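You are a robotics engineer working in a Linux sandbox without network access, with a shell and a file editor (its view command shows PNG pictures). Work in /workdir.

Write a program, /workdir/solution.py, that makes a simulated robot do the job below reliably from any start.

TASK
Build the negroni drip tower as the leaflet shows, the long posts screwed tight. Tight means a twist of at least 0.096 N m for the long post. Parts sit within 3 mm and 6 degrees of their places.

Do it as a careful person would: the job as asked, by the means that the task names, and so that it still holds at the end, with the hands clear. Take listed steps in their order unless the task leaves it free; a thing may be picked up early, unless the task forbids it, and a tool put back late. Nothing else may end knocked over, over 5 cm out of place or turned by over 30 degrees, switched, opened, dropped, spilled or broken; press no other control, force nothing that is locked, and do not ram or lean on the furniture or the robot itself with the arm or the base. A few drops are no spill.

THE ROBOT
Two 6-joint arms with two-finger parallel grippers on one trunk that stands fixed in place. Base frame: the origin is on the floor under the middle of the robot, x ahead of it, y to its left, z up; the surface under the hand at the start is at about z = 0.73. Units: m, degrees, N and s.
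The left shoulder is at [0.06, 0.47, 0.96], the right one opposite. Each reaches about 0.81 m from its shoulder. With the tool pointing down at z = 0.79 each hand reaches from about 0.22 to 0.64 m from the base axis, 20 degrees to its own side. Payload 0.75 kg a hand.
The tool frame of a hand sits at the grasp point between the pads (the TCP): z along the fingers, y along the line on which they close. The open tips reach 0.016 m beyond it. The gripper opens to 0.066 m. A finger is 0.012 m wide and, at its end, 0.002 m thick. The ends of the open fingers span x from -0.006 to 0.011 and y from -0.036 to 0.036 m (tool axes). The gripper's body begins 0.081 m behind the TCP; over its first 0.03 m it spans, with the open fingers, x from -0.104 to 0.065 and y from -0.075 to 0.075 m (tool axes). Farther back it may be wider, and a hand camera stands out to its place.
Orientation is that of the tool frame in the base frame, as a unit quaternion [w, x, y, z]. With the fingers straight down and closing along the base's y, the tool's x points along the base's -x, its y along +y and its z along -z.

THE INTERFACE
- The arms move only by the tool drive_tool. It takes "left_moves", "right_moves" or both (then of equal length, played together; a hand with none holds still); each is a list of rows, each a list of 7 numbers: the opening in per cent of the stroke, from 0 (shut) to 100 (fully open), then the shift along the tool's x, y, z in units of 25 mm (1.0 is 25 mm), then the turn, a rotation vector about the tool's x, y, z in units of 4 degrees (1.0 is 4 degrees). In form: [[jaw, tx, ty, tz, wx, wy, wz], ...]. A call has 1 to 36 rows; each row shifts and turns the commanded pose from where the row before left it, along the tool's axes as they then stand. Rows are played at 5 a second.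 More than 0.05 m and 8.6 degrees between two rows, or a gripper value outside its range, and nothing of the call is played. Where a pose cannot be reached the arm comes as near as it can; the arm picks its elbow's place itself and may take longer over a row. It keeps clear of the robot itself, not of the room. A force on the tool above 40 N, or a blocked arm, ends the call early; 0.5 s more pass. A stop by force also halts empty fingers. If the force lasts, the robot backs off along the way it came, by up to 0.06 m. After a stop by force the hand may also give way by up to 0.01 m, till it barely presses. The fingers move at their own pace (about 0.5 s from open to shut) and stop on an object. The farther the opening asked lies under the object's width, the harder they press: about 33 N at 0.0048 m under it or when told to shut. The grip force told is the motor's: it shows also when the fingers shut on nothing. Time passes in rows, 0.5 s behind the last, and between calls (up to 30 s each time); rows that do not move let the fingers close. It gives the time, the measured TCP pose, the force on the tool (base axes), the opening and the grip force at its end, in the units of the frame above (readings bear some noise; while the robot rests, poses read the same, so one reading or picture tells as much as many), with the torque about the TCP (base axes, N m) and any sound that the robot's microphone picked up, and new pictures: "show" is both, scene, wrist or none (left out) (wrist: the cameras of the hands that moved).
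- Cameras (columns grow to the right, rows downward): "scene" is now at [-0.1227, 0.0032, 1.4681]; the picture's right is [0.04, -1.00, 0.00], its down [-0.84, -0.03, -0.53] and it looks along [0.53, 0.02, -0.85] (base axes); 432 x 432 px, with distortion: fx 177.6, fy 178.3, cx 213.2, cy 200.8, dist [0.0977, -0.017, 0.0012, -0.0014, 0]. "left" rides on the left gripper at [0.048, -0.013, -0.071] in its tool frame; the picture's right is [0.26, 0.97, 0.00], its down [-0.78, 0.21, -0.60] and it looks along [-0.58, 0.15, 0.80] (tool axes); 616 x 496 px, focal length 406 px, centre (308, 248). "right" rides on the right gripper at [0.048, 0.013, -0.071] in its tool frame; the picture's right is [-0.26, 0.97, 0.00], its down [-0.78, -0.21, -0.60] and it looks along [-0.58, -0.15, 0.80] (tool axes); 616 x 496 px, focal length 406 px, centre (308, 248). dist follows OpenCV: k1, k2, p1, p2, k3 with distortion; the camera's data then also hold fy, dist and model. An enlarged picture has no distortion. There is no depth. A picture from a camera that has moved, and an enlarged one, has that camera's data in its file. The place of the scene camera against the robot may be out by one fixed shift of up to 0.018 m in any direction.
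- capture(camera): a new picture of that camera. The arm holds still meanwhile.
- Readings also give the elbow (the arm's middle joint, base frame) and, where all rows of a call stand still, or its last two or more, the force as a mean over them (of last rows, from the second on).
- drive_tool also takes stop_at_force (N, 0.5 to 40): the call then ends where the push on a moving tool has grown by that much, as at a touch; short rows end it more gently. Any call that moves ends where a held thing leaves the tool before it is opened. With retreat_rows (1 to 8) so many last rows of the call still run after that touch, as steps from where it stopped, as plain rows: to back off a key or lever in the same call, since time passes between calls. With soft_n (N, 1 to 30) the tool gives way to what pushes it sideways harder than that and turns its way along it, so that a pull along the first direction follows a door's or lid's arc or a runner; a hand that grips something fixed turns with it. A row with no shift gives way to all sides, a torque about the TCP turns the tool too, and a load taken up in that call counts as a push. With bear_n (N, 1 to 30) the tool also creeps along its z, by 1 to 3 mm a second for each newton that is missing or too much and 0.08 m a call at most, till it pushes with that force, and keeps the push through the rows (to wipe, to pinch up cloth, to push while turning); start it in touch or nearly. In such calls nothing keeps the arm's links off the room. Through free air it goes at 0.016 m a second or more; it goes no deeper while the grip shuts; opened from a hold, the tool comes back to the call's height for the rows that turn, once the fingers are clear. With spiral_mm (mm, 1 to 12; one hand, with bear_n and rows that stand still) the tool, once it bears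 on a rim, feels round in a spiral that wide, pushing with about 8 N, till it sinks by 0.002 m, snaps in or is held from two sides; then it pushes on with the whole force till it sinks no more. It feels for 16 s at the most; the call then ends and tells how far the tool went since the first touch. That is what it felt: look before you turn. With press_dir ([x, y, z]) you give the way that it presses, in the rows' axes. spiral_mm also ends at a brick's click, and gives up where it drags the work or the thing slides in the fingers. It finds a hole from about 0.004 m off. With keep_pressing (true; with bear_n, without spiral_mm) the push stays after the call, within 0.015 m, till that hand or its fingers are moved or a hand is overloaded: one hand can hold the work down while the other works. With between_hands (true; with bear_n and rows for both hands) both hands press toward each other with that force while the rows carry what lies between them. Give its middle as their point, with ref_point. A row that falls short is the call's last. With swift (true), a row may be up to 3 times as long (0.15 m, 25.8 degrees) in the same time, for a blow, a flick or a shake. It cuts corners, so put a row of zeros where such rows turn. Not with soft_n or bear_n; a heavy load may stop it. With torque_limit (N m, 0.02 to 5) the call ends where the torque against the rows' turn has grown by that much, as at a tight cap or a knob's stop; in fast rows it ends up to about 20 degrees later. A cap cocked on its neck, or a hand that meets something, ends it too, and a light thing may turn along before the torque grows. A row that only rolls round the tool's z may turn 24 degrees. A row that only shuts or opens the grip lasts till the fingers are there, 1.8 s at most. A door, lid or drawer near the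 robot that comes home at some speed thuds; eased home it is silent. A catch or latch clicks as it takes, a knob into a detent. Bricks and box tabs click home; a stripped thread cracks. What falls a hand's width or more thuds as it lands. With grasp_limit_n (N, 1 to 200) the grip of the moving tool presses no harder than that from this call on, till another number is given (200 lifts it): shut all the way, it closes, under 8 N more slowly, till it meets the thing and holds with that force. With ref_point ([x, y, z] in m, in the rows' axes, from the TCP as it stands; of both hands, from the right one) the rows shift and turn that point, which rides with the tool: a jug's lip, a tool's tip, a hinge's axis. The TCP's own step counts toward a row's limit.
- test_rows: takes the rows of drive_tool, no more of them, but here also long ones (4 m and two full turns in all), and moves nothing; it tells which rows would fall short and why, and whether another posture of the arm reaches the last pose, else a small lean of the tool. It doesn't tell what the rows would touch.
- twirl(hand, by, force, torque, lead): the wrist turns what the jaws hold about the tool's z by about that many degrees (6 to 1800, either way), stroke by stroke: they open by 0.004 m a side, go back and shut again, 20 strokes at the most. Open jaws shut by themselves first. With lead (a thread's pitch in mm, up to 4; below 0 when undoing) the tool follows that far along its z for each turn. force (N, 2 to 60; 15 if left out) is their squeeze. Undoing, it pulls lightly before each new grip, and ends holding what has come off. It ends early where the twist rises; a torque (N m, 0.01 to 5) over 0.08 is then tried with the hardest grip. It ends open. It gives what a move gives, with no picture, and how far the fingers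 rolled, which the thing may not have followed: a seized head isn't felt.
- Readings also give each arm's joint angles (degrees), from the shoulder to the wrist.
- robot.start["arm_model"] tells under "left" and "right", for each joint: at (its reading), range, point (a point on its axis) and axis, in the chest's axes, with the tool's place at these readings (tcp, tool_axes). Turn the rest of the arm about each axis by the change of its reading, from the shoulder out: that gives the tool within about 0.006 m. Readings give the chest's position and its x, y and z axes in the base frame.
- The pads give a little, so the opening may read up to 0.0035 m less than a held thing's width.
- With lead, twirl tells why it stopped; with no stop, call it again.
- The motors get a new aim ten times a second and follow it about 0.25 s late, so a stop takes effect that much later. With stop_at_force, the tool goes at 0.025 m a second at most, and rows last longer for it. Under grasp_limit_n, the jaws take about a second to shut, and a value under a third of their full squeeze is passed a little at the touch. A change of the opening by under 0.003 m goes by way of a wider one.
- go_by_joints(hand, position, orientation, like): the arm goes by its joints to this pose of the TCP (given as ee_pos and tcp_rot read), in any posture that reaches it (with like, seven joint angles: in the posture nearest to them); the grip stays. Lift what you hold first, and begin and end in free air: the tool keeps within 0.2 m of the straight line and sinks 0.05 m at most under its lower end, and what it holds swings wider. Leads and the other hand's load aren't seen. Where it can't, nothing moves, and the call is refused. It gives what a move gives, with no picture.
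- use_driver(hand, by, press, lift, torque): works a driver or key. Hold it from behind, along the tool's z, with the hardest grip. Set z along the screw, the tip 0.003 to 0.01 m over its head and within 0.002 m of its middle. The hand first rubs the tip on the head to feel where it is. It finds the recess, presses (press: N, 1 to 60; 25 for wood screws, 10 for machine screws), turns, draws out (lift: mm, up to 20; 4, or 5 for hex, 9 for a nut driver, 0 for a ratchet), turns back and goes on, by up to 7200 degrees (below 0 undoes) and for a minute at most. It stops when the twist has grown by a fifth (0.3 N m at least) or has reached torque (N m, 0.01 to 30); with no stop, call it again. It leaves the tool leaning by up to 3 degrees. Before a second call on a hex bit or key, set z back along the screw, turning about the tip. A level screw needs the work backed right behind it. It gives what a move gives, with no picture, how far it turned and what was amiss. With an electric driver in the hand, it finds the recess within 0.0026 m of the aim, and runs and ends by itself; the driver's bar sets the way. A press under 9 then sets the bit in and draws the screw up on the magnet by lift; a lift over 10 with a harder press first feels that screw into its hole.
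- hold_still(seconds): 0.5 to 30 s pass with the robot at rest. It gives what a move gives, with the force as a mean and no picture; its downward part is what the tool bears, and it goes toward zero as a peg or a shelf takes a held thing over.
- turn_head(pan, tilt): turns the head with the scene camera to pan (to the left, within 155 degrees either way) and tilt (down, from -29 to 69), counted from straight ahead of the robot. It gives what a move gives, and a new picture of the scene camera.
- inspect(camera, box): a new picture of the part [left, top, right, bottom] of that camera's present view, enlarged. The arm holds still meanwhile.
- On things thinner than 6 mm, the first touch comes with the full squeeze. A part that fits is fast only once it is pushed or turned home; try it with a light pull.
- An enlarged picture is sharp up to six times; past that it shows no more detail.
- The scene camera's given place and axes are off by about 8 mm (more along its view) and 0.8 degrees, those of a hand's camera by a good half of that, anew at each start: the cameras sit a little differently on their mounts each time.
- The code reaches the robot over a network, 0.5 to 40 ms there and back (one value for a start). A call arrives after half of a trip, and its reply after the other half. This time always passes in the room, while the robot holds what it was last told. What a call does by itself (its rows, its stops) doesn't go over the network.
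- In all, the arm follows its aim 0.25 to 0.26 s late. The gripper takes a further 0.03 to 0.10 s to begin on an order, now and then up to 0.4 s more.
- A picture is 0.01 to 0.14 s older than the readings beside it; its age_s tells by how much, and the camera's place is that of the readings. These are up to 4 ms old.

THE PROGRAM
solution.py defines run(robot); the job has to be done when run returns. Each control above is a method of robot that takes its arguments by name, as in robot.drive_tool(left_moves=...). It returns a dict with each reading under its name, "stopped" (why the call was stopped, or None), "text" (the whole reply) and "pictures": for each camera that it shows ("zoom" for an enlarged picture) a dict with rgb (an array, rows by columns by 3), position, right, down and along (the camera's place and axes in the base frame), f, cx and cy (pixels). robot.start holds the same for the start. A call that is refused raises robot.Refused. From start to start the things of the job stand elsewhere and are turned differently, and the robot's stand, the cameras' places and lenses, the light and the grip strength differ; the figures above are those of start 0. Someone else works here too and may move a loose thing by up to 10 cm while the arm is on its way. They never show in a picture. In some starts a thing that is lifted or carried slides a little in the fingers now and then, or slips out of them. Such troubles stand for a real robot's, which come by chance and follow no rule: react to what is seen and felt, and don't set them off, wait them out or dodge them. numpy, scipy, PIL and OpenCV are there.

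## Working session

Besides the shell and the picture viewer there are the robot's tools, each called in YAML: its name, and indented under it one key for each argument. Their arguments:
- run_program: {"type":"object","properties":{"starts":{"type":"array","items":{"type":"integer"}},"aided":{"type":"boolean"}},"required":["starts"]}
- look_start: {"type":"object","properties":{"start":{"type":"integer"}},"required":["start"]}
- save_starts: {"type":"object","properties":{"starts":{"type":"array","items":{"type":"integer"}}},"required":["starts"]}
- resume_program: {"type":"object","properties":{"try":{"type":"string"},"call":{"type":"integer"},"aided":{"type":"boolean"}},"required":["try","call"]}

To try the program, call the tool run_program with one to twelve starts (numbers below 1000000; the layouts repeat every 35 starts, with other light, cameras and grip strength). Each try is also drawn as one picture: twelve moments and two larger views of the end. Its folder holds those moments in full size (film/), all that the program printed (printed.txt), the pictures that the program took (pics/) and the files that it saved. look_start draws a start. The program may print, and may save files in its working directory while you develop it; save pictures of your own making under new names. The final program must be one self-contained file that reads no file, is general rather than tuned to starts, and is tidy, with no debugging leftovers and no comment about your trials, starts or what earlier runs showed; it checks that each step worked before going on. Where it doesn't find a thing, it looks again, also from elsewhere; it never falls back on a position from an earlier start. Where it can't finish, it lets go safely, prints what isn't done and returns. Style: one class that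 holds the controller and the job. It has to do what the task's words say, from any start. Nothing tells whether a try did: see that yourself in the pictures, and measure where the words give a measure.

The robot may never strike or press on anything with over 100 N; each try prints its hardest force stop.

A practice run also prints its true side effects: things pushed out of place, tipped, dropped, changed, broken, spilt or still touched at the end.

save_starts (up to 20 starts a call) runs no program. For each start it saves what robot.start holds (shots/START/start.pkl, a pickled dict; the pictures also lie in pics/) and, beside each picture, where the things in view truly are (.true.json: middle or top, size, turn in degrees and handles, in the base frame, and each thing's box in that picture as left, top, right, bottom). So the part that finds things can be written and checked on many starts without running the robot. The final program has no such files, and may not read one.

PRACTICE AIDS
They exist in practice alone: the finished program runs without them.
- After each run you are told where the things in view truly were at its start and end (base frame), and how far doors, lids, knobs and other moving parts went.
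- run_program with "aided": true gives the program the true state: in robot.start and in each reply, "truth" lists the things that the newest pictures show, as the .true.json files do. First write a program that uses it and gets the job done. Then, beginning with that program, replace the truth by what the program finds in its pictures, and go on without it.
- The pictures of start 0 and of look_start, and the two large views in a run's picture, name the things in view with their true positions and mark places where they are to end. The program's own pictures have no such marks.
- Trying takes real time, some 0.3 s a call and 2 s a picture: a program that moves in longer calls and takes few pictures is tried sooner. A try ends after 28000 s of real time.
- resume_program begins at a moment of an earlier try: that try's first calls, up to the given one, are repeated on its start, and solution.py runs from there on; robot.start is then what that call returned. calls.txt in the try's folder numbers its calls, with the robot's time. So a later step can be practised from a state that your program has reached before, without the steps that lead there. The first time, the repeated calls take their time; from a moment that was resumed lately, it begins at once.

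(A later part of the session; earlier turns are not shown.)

View /tmp/b.png

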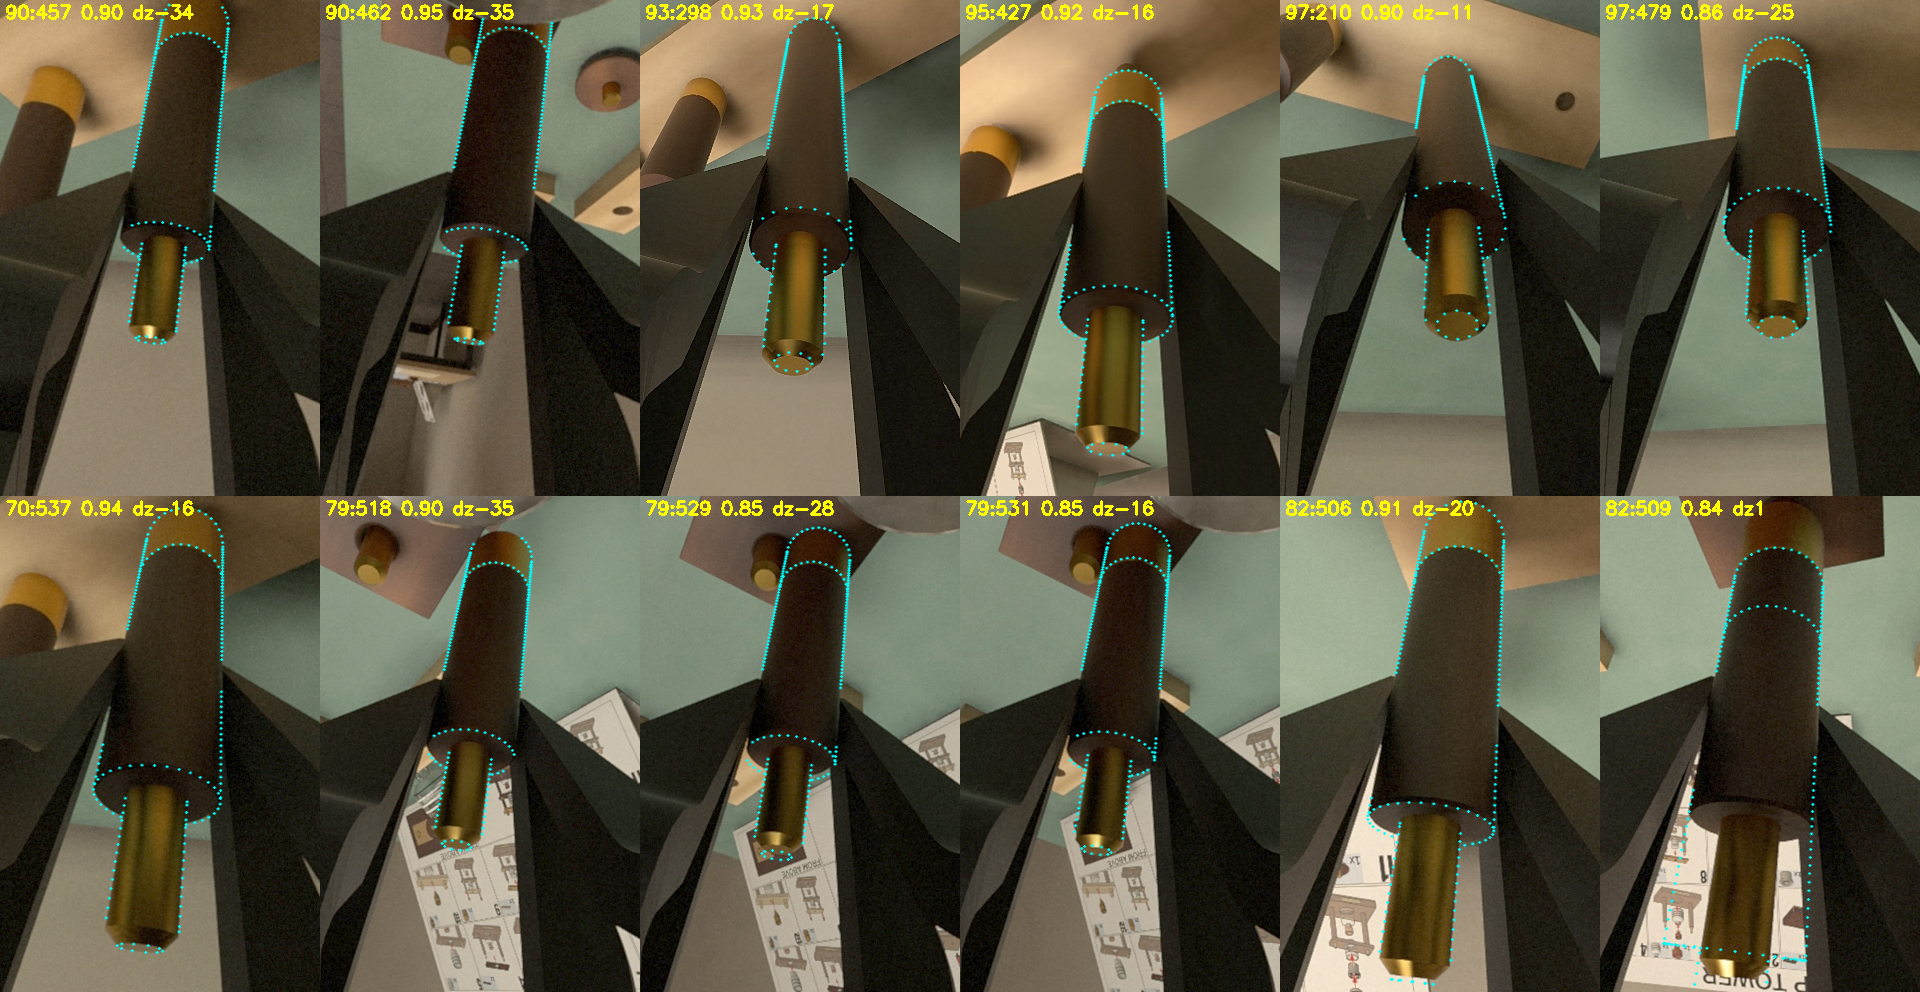

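```bash
cd /workdir && ls src dev && cat src/g_job.py && cat src/e_survey.py
```

```text
dev:
at.py
c1.py
c2.py
c3.py
cal1.py
cal2.py
cal2b.py
cal3.py
cal4.py
cr.py
d1.py
e1.py
e2.py
e3.py
e4.py
ed.py
fake.py
fing.py
fr1.py
fr2.py
fr3.py
g1.py
g2.py
g3.py
grip2.py
hooks.py
j1.py
j2.py
j3.py
k1.py
k2.py
k3.py
k4.py
k5.py
k6.py
k7.py
k8.py
kin.py
lg.sh
lib.py
lint.py
m1.py
mk.sh
ov.py
p1.py
p2.py
p3.py
p4.py
p5.py
pl.py
plot.py
pnp0.py
prof.py
r1.py
s1.py
s2.py
s3.py
s4.py
s5.py
s6.py
sheet.py
show3.py
show4.py
t1.py
t2.py
t3.py
t4.py
v1.py
v2.py
v3.py
v4.py
v5.py
v6.py
vis.py
vl.py
x1.py
x10.py
x11.py
x12.py
x13.py
x14.py
x15.py
x16.py
x2.py
x3.py
x4.py
x5.py
x6.py
x7.py
x8.py
x9.py

src:
a_geometry.py
b_sight.py
c_motion.py
d_hands.py
e_survey.py
f_plans.py
g_job.py
z_run.py

    # ------------------------------------------------------------ the job

    def place(self, name, goal):
        """Sets a held thing into its goal and lets go of it. Gives the view after that."""
        hand = self.things[name].parent
        seat = self.hover(name, goal)
        for attempt in range(12):
            aside = np.sqrt(max(attempt - 1, 0)) * np.array([np.cos(2.4 * attempt), np.sin(2.4 * attempt)])
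            swing = (8 if self.things[name].shape.round else 0.8) * DEG * (attempt > 0 or name not in ON_VALVE)
            height = self.lower(name, goal, seat, aside, swing)
            beside = norm(self.offset(name, goal, seat)[:2]) > 6
            if height < 3 + 0.35 * min(attempt, 6) and not beside if goal.parent else height < 4 + 2 * attempt:
                if not goal.parent:
                    seat[:2, 3] = self.where(name)[:2, 3]
                self.release(hand, goal.parent, seat)
                return self.hand_view(hand)
            self.slide(hand, shift(z=goal.depth + 16 - height) @ self.where(hand), free=False)
        raise Failure(f"the {name} does not go into its place")

    def set_aside(self, name, goal):
        """Sets a held thing on the table and makes sure how it lies."""
        view = self.place(name, goal)
        self.doubt(name, [1 * DEG, 1 * DEG, 4 * DEG, 2, 2, 0.3])
        if (self.study(view, [name])[name] or 0.0) < 0.7 or tilt_of(self.where(name)) > 15 * DEG:
            self.examine(name)
        if self.things[name].lost:
            self.miss(name)

    def relocate(self, name, worth=np.inf):
        """Moves a part to a free spot, if that and its step from there cost less than this. Gives whether it did."""
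        for other in self.resting_on(name):
            self.relocate(other)
        cost, goal = self.plan_relocation(name)
        if cost >= worth:
            return False
        plan = self.plan_move(name, self.picks(name, self.where(name)), goal)
        self.pick(name, plan)
        self.set_aside(name, goal)
        return True

    def push(self, name):
        """Pushes a part that cannot be gripped to a handier place. Gives whether there was a way to."""
        plan, before = self.plan_push(name), self.where(name)
        if plan:
            self.park(OTHER[plan.hand])
            self.arms[plan.hand].jaw = plan.jaw
            self.travel(plan.hand, self.joints_at(plan.hand, plan.tool @ shift(z=-BACK)))
            self.look_before(plan.hand, name)
            tool = shift(*(self.where(name) - before)[:3, 3] * (1, 1, 0)) @ plan.tool
            self.slide(plan.hand, tool, pace=8)
            self.settle(plan.hand, tool, tolerance=1.0, tries=2)
            self.set_jaw(plan.hand, 0 if plan.pinch else plan.jaw)
            self.slide(plan.hand, shift(*plan.way + 2 * plan.pinch * UP) @ tool, pace=4, free=False)
            self.put(name, shift(*plan.way) @ self.where(name), np.zeros(6))
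            self.set_jaw(plan.hand, plan.jaw)
            self.slide(plan.hand, self.where(plan.hand) @ shift(z=-BACK), free=False)
            self.lose(name)
            self.survey()
        return plan is not None

    def free_up(self, name):
        """Moves away the nearest loose neighbour that can be moved. Gives whether there was one."""
        loose = [other for other in self.waiting() if other not in (name, *SHELVES, *RACKED)]
        gaps = {other: self.nearness(name, self.where(name), [other]) for other in loose}
        return any(self.relocate(other) for other in sorted(loose, key=gaps.get) if gaps[other] < 70)

    def dig_out(self, name):
        """Takes a top part off the tower again where a stray one is wedged beside it, and moves the stray one away."""
        for other in self.uncovered():
            if self.things[other].kind != "long post" and self.nearness(name, self.where(name), [other]) < 20:
                state = self.saved()
                self.put(other, self.where(other), [0.3 * DEG, 0.3 * DEG, 0, 0.5, 0.5, 0.3])
                if self.relocate(other):
                    return self.push(name) or self.relocate(name)
                self.restore(state)
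        return False

    def plan_hook(self):
        """The hand, and its tool pose against the base's position, that drags the base to its site most easily.

        Pulling is easier than pushing, under which the soft arm leans on the base.
        """
        base, best = self.where("base"), (np.inf, None, None)
        for hand in SIDE:
            around = self.surroundings(hand, but=["base"], parked=True)
            distance, bearing = from_shoulder(hand, base[:3, 3])
            pushing = np.clip(from_shoulder(hand, self.site[:3, 3])[0] - distance, 0, 20) / 2
            for lean, swing, roll in itertools.product((0, 10, 20, 30, 38, 45), (0, -15, 15, -30, 30), (0, 90, -90, 180)):
                if lean <= (45, 10, 25)[abs(roll) // 90] and (lean or not swing) and (abs(roll) != 90 or not lean):
                    hook = (turn(2, bearing + swing * DEG) @ shift(z=RECESS + 5 * np.sin(lean * DEG))
                            @ turn(1, np.pi - lean * DEG) @ turn(2, roll * DEG) @ shift(-PAD_X, 0, -PAD_TIP))
                    stops = [self.strain(hand, shift(*between(base, self.site, part)[:3, 3]) @ hook, LIFT)
                             for part in np.linspace(0, 1, 5)]
                    cost = pushing + (lean / 28) ** 2 + sum(strain for strain, _ in stops) / 3
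                    if cost < best[0]:
                        cost += sum(self.crowding(hand, readings, 52, around) for _, readings in stops) / 3
                        best = min(best, (cost, hand, hook), key=lambda option: option[0])
        if best[1] is None:
            raise Failure("the base cannot be dragged")
        return best[1:]

    def drag(self):
        """Spreads the fingers in the base's recess and pulls the base to its site."""
        hand, hook = self.plan_hook()
        arm = self.arms[hand]

        def tool(height):
            return shift(*self.where("base")[:3, 3] + height * UP) @ hook

        self.park(OTHER[hand])
        arm.jaw = 40
        self.travel(hand, self.joints_at(hand, tool(45)))
        self.look_before(hand, "base")
        self.slide(hand, tool(12), pace=6)
        self.settle(hand, tool(11), tolerance=1.2)
        aim = tool(-3)
        self.slide(hand, aim, pace=3, free=False)
        self.set_jaw(hand, OPEN)
        start, share = self.where(hand)[:3, 3], 1.0
        way = self.site[:3, 3] - self.where("base")[:3, 3]
        relief = np.clip(from_shoulder(hand, start + way)[0] - from_shoulder(hand, start)[0] + 8, 0, 14)
        aim = shift(z=relief) @ aim
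        try:
            for _ in range(4 if arm.gap < 60 else 0):
                rest = (start + way - self.where(hand)[:3, 3]) * (1, 1, 0)
                if norm(rest) > 4:
                    aim, last = shift(*share * rest) @ aim, aim
                    self.follow(hand, self.line(hand, last, aim, 8), free=False)
                    share = 0.8
            self.follow(hand, [arm.q], free=False)
        except Failure:
            self.set_jaw(hand, 40)
            self.renew_command(hand)
        moved = (self.where(hand)[:3, 3] - start) * (1, 1, 0)
        self.put("base", shift(*moved) @ self.where("base"), [0, 0, 6 * DEG, 4, 4, 0])
        self.set_jaw(hand, 40)
        self.slide(hand, shift(z=55) @ self.where(hand), free=False)
        view = self.look_at(self.where("base")[None, :3, 3], lambda way: way[2], "base", 290)
        if (self.observe(view, ["base"])["base"] or 0.0) < 0.42:
            self.miss("base")

    def bring_base(self):
        """Brings the base to where both arms can work on it, moving aside what is in its way."""
        self.choose_site()
        for near_enough in (12, 15, 20):
            if norm(self.site[:3, 3] - self.where("base")[:3, 3]) > near_enough:
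                for name in self.in_the_way(self.site, self.clouds(self.waiting())):
                    if not (self.relocate(name) or self.free_up(name) and self.relocate(name)):
                        raise Failure(f"the {name} cannot be moved out of the base's way")
                self.drag()
        self.site = self.where("base")

    def look_ahead(self, names):
        """Moves those of the parts that the growing tower would put out of reach. Gives those still awkward."""
        awkward = []
        for name in [name for name in self.waiting() if name in names]:
            cost = self.cost_later(name, self.where(name))
            if cost > AWKWARD and name not in (*SHELVES, *RACKED) and not self.relocate(name, worth=cost - 6):
                awkward += [name] if cost == np.inf else []
        return awkward

    def misfit(self, name):
        """How far a part is from its seat; 1 is as much as will do."""
        x, z, _ = SEATS[name]
        error = inverse(self.where("base") @ shift(x, 0, z)) @ self.where(name)
        yaw = (wrap(yaw_of(error) - 90 * DEG * self.label_side) if name == "valve"
               else 0 if self.things[name].shape.round else wrap(yaw_of(error), np.pi))
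        loose = 3 if self.things[name].kind == "long post" else 1
        return max(norm(error[:2, 3]) / 2.5, abs(error[2, 3]) / 2.5 / loose, tilt_of(error) / (4 * DEG) / loose,
                   abs(yaw) / (3.2 * DEG))

    def check_seat(self, name, view=None):
        """Makes sure that a part sits in its seat, with a new look where the given view leaves a doubt."""
        thing, (x, z, _) = self.things[name], SEATS[name]
        spin = 4 * DEG if name == "valve" else 0
        for attempt in range(5):
            yaw = yaw_of(inverse(self.where("base")) @ self.where(name))
            seat = shift(x, 0, z) @ turn(2, yaw if thing.shape.round else yaw - wrap(yaw, np.pi))
            self.put(name, seat, [1.5 * DEG, 1.5 * DEG, spin, 0.8, 0.8, 2.0], "base")
            if view is None:
                facing = self.where(name)[:3, 0] * (name == "valve")
                view = self.look_at(apply(self.where(name), thing.shape.inside[:12]),
                                    lambda way: 0.5 * way @ facing - abs(way[2] - 0.75), name)
            seen = (self.check_tower(view)[name] or 0.0) >= thing.shape.least_support
            if name == "valve" and attempt:
                self.find_knob(view, gain=4)
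            if (name != "valve" or self.knob_score(view) > 2.5) and (attempt or seen and self.misfit(name) < 1):
                break
            view = None
        if not seen:
            self.miss(name)
        if self.misfit(name) >= 1 and thing.reseated < 3:
            thing.reseated += 1
            self.put(name, self.where(name), [1 * DEG, 1 * DEG, spin, 1, 1, 1])
        else:
            self.put(name, seat, [0.3 * DEG, 0.3 * DEG, spin / 2, 0.4, 0.4, 0.2], "base")

    def install(self, name):
        """Takes a part to its seat, after moving what hinders that."""
        for other in self.resting_on(name):
            self.relocate(other)
        for _ in range(6):
            plan = self.plan_move(name, self.picks(name, self.where(name)), self.seat_of(name))
            if plan:
                self.pick(name, plan)
                return self.check_seat(name, self.place(name, self.seat_of(name)))
            if not (self.relocate(name) or self.push(name) or self.free_up(name)):
                break
        self.dig_out(name)
        self.lose(name)
        raise Failure(f"there is no way to bring the {name} to its place")

    def roll(self, hand, angle, pace, **options):
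        """Turns the wrist, clockwise seen from above and sinking a little. Gives the twist that it then bears."""
        arm = self.arms[hand]
        angles = np.linspace(0, angle, int(abs(angle) / pace) + 2)[1:]
        self.drive(hand, [shift(z=-0.4 * part) @ arm.command @ turn(2, part) for part in angles], **options)
        return -arm.torque @ arm.read[:3, 2]

    def screw_in(self, name):
        """Turns a long post in strokes till it is snug, then on till the pads slip with well over the twist asked for."""
        x = SEATS[name][0]
        hand = self.screwing_hand(self.where("base"), x)[1]
        if hand is None:
            raise Failure(f"the {name} is out of reach")
        arm, snug = self.arms[hand], False

        def height_left():
            self.doubt(name, [0.4 * DEG, 0.4 * DEG, 0, 0.2, 0.2, 1.5], pivot=(x, 0, RECESS))
            self.doubt("base", [0, 0, 1 * DEG, 1, 1, 0])
            self.check_tower(self.hand_view(hand))
            return self.grasp_of(name)[2, 3] - SCREWED_HOME

        self.park(OTHER[hand])
        arm.jaw = 38
        self.travel(hand, self.joints_at(hand, self.over_post(hand, self.where("base"), x) @ shift(z=-BACK)))
        for count in range(16):
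            height_left()
            tool = self.over_post(hand, self.where("base"), x)
            if count == 0:
                self.slide(hand, tool, pace=8)
            self.settle(hand, tool, tolerance=0.9, tries=3)
            self.set_jaw(hand, 0)
            if arm.gap < 14:
                self.miss(name)
            if snug:
                twist = np.mean([self.roll(hand, 10 * DEG, 12 * DEG) for _ in range(3)])
                snug = twist > 0.7 * SNUG
            else:
                self.roll(hand, STROKE, 15 * DEG, torque_limit=SNUG)
                twist, snug = 0.0, not arm.exact
            if arm.gap < 14:
                raise Failure(f"the {name} has left the fingers")
            self.set_jaw(hand, 38)
            if not arm.exact:
                self.renew_command(hand)
            if twist > TIGHT and height_left() < 2.5:
                self.put(name, shift(x, 0, SCREWED_HOME), [0.1 * DEG, 0.1 * DEG, 0, 0.15, 0.15, 0.15], "base")
                self.things[name].tight = True
                self.slide(hand, self.where(hand) @ shift(z=-BACK), free=False)
                return
            self.roll(hand, -SIDE[hand] * arm.q[5] - STROKE / 2, 23 * DEG)
        raise Failure(f"the {name} does not get tight")

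    def undone(self):
        return [name for name in SEATS if self.things[name].parent != "base"
                or self.things[name].kind == "long post" and not self.things[name].tight]

    def work(self):
        """Does all that is still to do."""
        if self.label_side is None:
            self.find_label()
< truncated lines 377-653 >
...me), stroke((0, 0, 2), (0, 0, form.height - 2), 2)[0])
            bare = sample(view.materials["table"], project(view, self.locate_camera(view.camera)[0], axis)[None]).mean()
            return self.evidence(view, self.outline(view, name)) - 150 * bare

        if standing or abs(frame[2, 2]) < 0.15:
            before = merit()
            self.put(name, frame @ shift(z=form.height if standing else sum(form.band)) @ turn(0, np.pi), deviations)
            self.observe(view, [name], least=0, most=8)
            if merit() < before + 3:
                self.restore(state)

    def knob_score(self, view):
        """How well a view bears out the valve's dark knob: above 0 where it shows, below 0 where it should but does not."""
        outline = self.outline(view, "valve")
        head = outline.points[:, 0] > 21
        if apply(self.where("valve"), (22, 0, 24))[2] < TABLE:
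            return -20.0
        if head.sum() < 6:
            return 0.0
        score, pixels = self.evidence(view, outline, outline.points[:, 0] > 15.5), self.trace(view, outline).pixels[head]
        brightness, _, yellow, _ = np.median(sample(view.image, (pixels + pixels.mean(0))[None] / 2)[0], axis=0)
        return score if brightness < np.log(115) and yellow < 0.8 else min(score, 0) - 8

    def find_knob(self, view, gain):
        """Turns the valve about its axis where a view speaks by this gain for another place of its knob."""
        state, valve, scores = self.saved(), self.things["valve"], []
        frame, spins = self.grasp_of("valve"), wrap(np.arange(120) * 3 * DEG)
        self.mean[valve.index] = 0
        for spin in spins:
            valve.frame = frame @ turn(2, spin)
            knob_way = self.where("valve")[:3, 0]
            raised = tilt_of(self.where("valve")) > 45 * DEG and knob_way[2] > 0
            scores.append(self.knob_score(view) - 3 * raised + 0.2 * knob_way @ self.locate_camera(view.camera)[0][:3, 2])
        self.restore(state)
        if max(scores) > np.array(scores)[np.abs(spins) < 5 * DEG].max() + gain:
            self.put("valve", frame @ turn(2, spins[np.argmax(scores)]), [2 * DEG] * 3 + [1.5] * 3, valve.parent)
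            self.observe(view, ["valve"], least=0)

    def tell_ends(self, view, name):
        """Turns a lying glass end for end where need be: from the side, its shoulder is darker than its mouth."""
        frame, camera = self.where(name), self.locate_camera(view.camera)[0]
        mouth, shoulder = self.things[name].shape.pieces[0].rims[:2]
        eye = apply(inverse(frame), camera[:3, 3]) - UP * (mouth[1] + shoulder[1]) / 2

        def darkness(radius, height, _):
            points = ring(radius, height, 2)[0]
            points = points[points @ unit(eye * (1, 1, 0)) > 10] + np.arange(-5, 5.1, 0.5)[:, None, None] * UP
            across = sample(view.image[..., 0], project(view, camera, apply(frame, points)))
            return np.median(np.median(across, axis=0) - across.min(0))

        if view.camera in SIDE and abs(unit(eye)[2]) < 0.26 and darkness(*mouth) > 1.3 * darkness(*shoulder):
            self.put(name, frame @ shift(z=mouth[1] + shoulder[1]) @ turn(0, np.pi), [2 * DEG] * 3 + [2] * 3)
            self.observe(view, [name], least=0)

    def candidates(self, view, name, wanted, near):
        """Scores and poses for a lost thing: near a given pose, else where it has been and anywhere in the view."""
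        thing, form = self.things[name], self.things[name].shape
        yaws = {"leaflet": range(-126, -54, 3), "long block": range(0, 360, 3), "rack": range(0, 360, 3),
                "valve": range(0, 360, 10)}.get(name, [0] if form.round else range(0, 180, 3))
        suited = np.maximum(view.materials[form.material], 0.0 if near is None else 0.5 - 0.5 * view.materials["table"])
        hints, finds = thing.hints if near is None else [near], []
        middles = [apply(hint, form.centre) for hint in hints]
        self.forget(thing.index, np.zeros(6))

        def places(level):
            for floor, board in self.floors(name):
                colour = view.materials[form.material] if board else view.unexplained[form.material]
                seeds = [middle * (1, 1, 0) + floor * UP for middle in middles if not board or self.within(board, middle)]
                if near is None or thing.hints:
                    seeds += [seed for seed in self.seeds(view, form, colour, level, floor, board)
                              if near is None or 10 < norm(seed[:2] - middles[0][:2]) < 60]
                yield from ((seed, colour if near is None else suited) for seed in seeds)

        def attempt(places, rests, weight):
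            for place in places:
                score, frame = self.sweep(view, name, *place, rests)
                least = 0.27 if (form.glass or name == "leaflet") and view.camera == "scene" else 0.38
                if middles:
                    score -= np.clip((min(norm((place[0] - middle)[:2]) for middle in middles) - 130) / 1000, 0, 0.15)
                if view.camera == "scene" and any(norm((place[0] - decoy)[:2]) < 45 for decoy in thing.decoys):
                    score /= 2
                if score > least and (not thing.hints or self.could_rest(name, frame)):
                    finds.append((score, 1.0 if tilt_of(frame) < 0.2 else weight, frame))
            return sum(score > 0.8 for score, _, _ in finds) >= wanted

        def tilted(tilts, step):
            return [resting(form, tilt, yaw * DEG) for tilt in tilts for yaw in range(0, 360, step if tilt < 3 else 360)]

        weight = 0.85 if name in TIPPY or thing.hints else 0.55
        for hint, middle in zip(hints, middles):
            foot = middle * (1, 1, 0) + UP * apply(hint, form.points)[:, 2].min()
            spins = yaws if form.round else range(-12, 13, 3)
            attempt([(foot, suited)], [shift(*-foot) @ hint @ turn(2, spin * DEG) for spin in spins], weight)
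        if not attempt(places(form.level), [resting(form, 0, yaw * DEG) for yaw in yaws], weight) and form.round:
            lying = list(places(min(form.level, form.pieces[0].profile[:, 0].max())))
            enough = attempt(lying, tilted(form.rests, 12 if form.radius < 45 else 5), weight)
            if not enough and thing.hints and view.camera in SIDE:
                attempt([place for place in lying if self.nearness(name, shift(*place[0]), self.known()) < form.radius],
                        tilted(np.arange(18, 170, 18) * DEG, 20), 0.75)
        return [(score * weight, form, frame) for score, weight, frame in finds]

    def find(self, view, names, near=None):
        """Looks for those of these things that are lost, and accepts the clearest finds first."""
        lost, finds = [name for name in names if self.things[name].lost], []
        for name in lost:
            twins = [other for other in lost if self.things[other].kind == self.things[name].kind]
            if name == twins[0] or self.things[name].hints:
                finds += self.candidates(view, name, len(twins), near)
        for score, form, frame in sorted(finds, key=lambda entry: -entry[0]):
            name = next((name for name in lost if self.things[name].lost and self.things[name].shape is form), None)
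            rivals = [other for other in self.known() if other in lost or self.things[other].shape is form
                      or self.things[other].shape.glass and form.glass
                      or self.things[other].shape.round and self.things[other].parent is None]
            if name and self.nearness(name, frame, rivals) > -7 and not self.too_deep(name, frame):
                self.accept(view, name, frame)
                self.things[name].lost = self.too_deep(name, self.where(name))

    def unload_rack(self, view):
        """From here on the rack and its four posts count as things of their own."""
        rack = self.things["rack"]
        rack.kind, rack.shape = "rack", SHAPES["rack"]
        for name, (x, z) in RACKED.items():
            self.put(name, self.where("rack") @ shift(x, 0, z), [0.3 * DEG, 0.3 * DEG, 0, 2, 2, 0.2])
        for name, support in self.observe(view, [*RACKED, "rack"], least=0.5).items():
            if name in RACKED and support is not None and support < 0.5:
                self.lose(name)
        self.sort_colours(view)

    def find_all(self, view):
        """Looks for everything that is lost in one view, from the large things to the small."""
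        for names in (["leaflet"], ["base", "pale shelf", "long block"], ["rack"]):
            self.find(view, names)
        if self.things["rack"].kind == "full rack" and not self.things["rack"].lost:
            self.unload_rack(view)
        for names in (["dark shelf", "small block"], [*RACKED],
                      ["spreader", "basket", "lid", "funnel", "valve", "finial 1", "finial 2"],
                      ["flask", "chamber", "reservoir"]):
            self.find(view, names)
        if self.things["shelf rest"].lost and not any(self.things[name].lost for name in SHELVES):
            dark, pale = (self.where(name) for name in SHELVES)
            middle = (dark[:3, 3] + pale[:3, 3]) / 2 - RAIL * UP
            self.put("shelf rest", pose(dark[:3, :3], middle), [0, 0, 2 * DEG, 8, 8, 0.2])
            self.observe(view, ["shelf rest"], most=4)

    def support(self, view, name):
        """The share of a thing's outline that a view bears out. The estimate stays as it is."""
        return self.observe(view, [name], least=np.inf)[name] or 0.0

    def examine(self, name):
        """Finds a loose part afresh from close by, till two views agree on its pose. Else it is lost again."""
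        thing, form, last_way = self.things[name], self.things[name].shape, -UP
        needed, shown = (CLEAR[form.material] - 0.01 * len(thing.decoys)) * bool(thing.hints), 0.0
        for _ in range(6 if name == "valve" else 4):
            before = self.where(name)
            lying = tilt_of(before) > 70 * DEG
            best_angle = np.pi / 2 if lying else (40 if form.glass else 30) * DEG

            def merit(way):
                return (0.3 * way[2] - abs(np.arccos(way @ before[:3, 2]) - best_angle) - max(0, 0.35 - norm(way - last_way))
                        + 0.5 * (name == "valve") * way @ before[:3, 0])

            view = self.look_at(apply(before, form.inside[:12]), merit, name)
            last_way = unit(self.locate_camera(view.camera)[0][:3, 3] - before[:3, 3])
            thing.lost = True
            self.sort_colours(view)
            self.find(view, [name], near=before)
            change = inverse(before) @ self.where(name)
            agreed = not thing.lost and norm(apply(change, form.centre) - form.centre) < 5 and tilt_of(change) < 8 * DEG
            shown = 0.0 if thing.lost else max(shown * agreed, self.support(view, name))
            agreed = agreed and shown >= needed
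            if thing.lost or agreed and (name != "valve" or abs(yaw_of(change)) < 12 * DEG and self.knob_score(view) > 2.5):
                break
        if not agreed:
            thing.lost = True
            thing.decoys.append(apply(before, form.centre))

    def find_label(self):
        """Finds out which of the base's long sides bears the brass label."""
        contrast = {}
        for side in (-1, 1):
            points = apply(self.where("base"), [(x, 60 * side, z) for x in range(-60, 61, 3) for z in (10, 13, 16)])
            way = self.where("base")[:3, :3] @ unit(np.array([0, side, 1.0]))
            view = self.look_at(points, lambda toward: -norm(toward - way), "base")
            camera, along = self.locate_camera(view.camera)[0], np.abs(np.repeat(range(-60, 61, 3), 3))
            seen = ~np.any(self.hidden(view, camera[:3, 3], points, "base"), axis=0)
            yellow = sample(view.image[..., 2] - view.image[..., 1], project(view, camera, points)[None])[0]
            middle, ends = yellow[seen & (along <= 30)], yellow[seen & (along > 41)]
            contrast[side] = np.median(middle) - np.median(ends) if min(len(middle), len(ends)) > 8 else 0.22
            if contrast[side] > 0.35:
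                break
        self.label_side = max(contrast, key=contrast.get)

    def missing(self):
        return [name for name in ("base", *SEATS) if self.things[name].lost]

    def scan(self, count):
        """Searches with the hands' cameras from so many places, first where the lost things were last."""
        hints = [hint[:3, 3] for name in self.missing() for hint in self.things[name].hints[:1]]
        hints += [decoy for name in self.missing() for decoy in self.things[name].decoys[-1:]]
        places = [np.array([x, y, TABLE + 30]) for x in (250, 450, 620) for y in range(-510, 700, 170)]
        places.sort(key=lambda place: min([norm(place - hint) for hint in hints], default=place[0]))
        for place in (hints + places)[:count]:
            lost = self.missing()
            if not lost:
                return
            view = self.look_at(place[None], lambda way: -abs(way[2] - 0.85), distance=290)
            self.sort_colours(view)
            self.find_all(view)
            self.examine_all(lost)

    def examine_all(self, names):
        for name in sorted(names, key=lambda name: self.where(name)[1, 3]):
            thing, frame = self.things[name], self.where(name)
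            racked = name in RACKED and tilt_of(frame) < 3 * DEG and self.nearness(name, frame, ["rack"]) < 3
            if not thing.lost and (thing.shape.round or name in SHELVES and thing.hints) and not racked:
                self.examine(name)

    def absent(self, view, name):
        """Whether a thing does not show in the panorama where it should."""
        least = 0.2 if self.things[name].shape.glass else 0.4
        return self.outline(view, name).share > 0.6 and (self.observe(view, [name], least=0.9)[name] or 0.0) < least

    def survey(self):
        """Checks that all things are where they were, and searches ever more widely for those that are not."""
        for count in (2, 8, 28):
            view = self.panorama()
            for name in self.known(but=FIXTURES):
                if self.things[name].parent is None and self.absent(view, name):
                    self.lose(name)
            self.sort_colours(view)
            for _ in range(2):
                lost = self.missing()
                self.find_all(view)
                if not self.calibrated and not self.things["base"].lost:
                    self.doubt_layout()
                    for hand in SIDE:
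                        self.calibrate(hand)
                    self.calibrated = True
                self.examine_all(lost)
            self.scan(count)
            if not self.missing():
                for name in self.uncovered():
                    if self.things[name].kind not in ("long post", "chamber") and self.absent(view, name):
                        self.check_seat(name)
                return
        raise Failure("not found: " + ", ".join(self.missing()))
```

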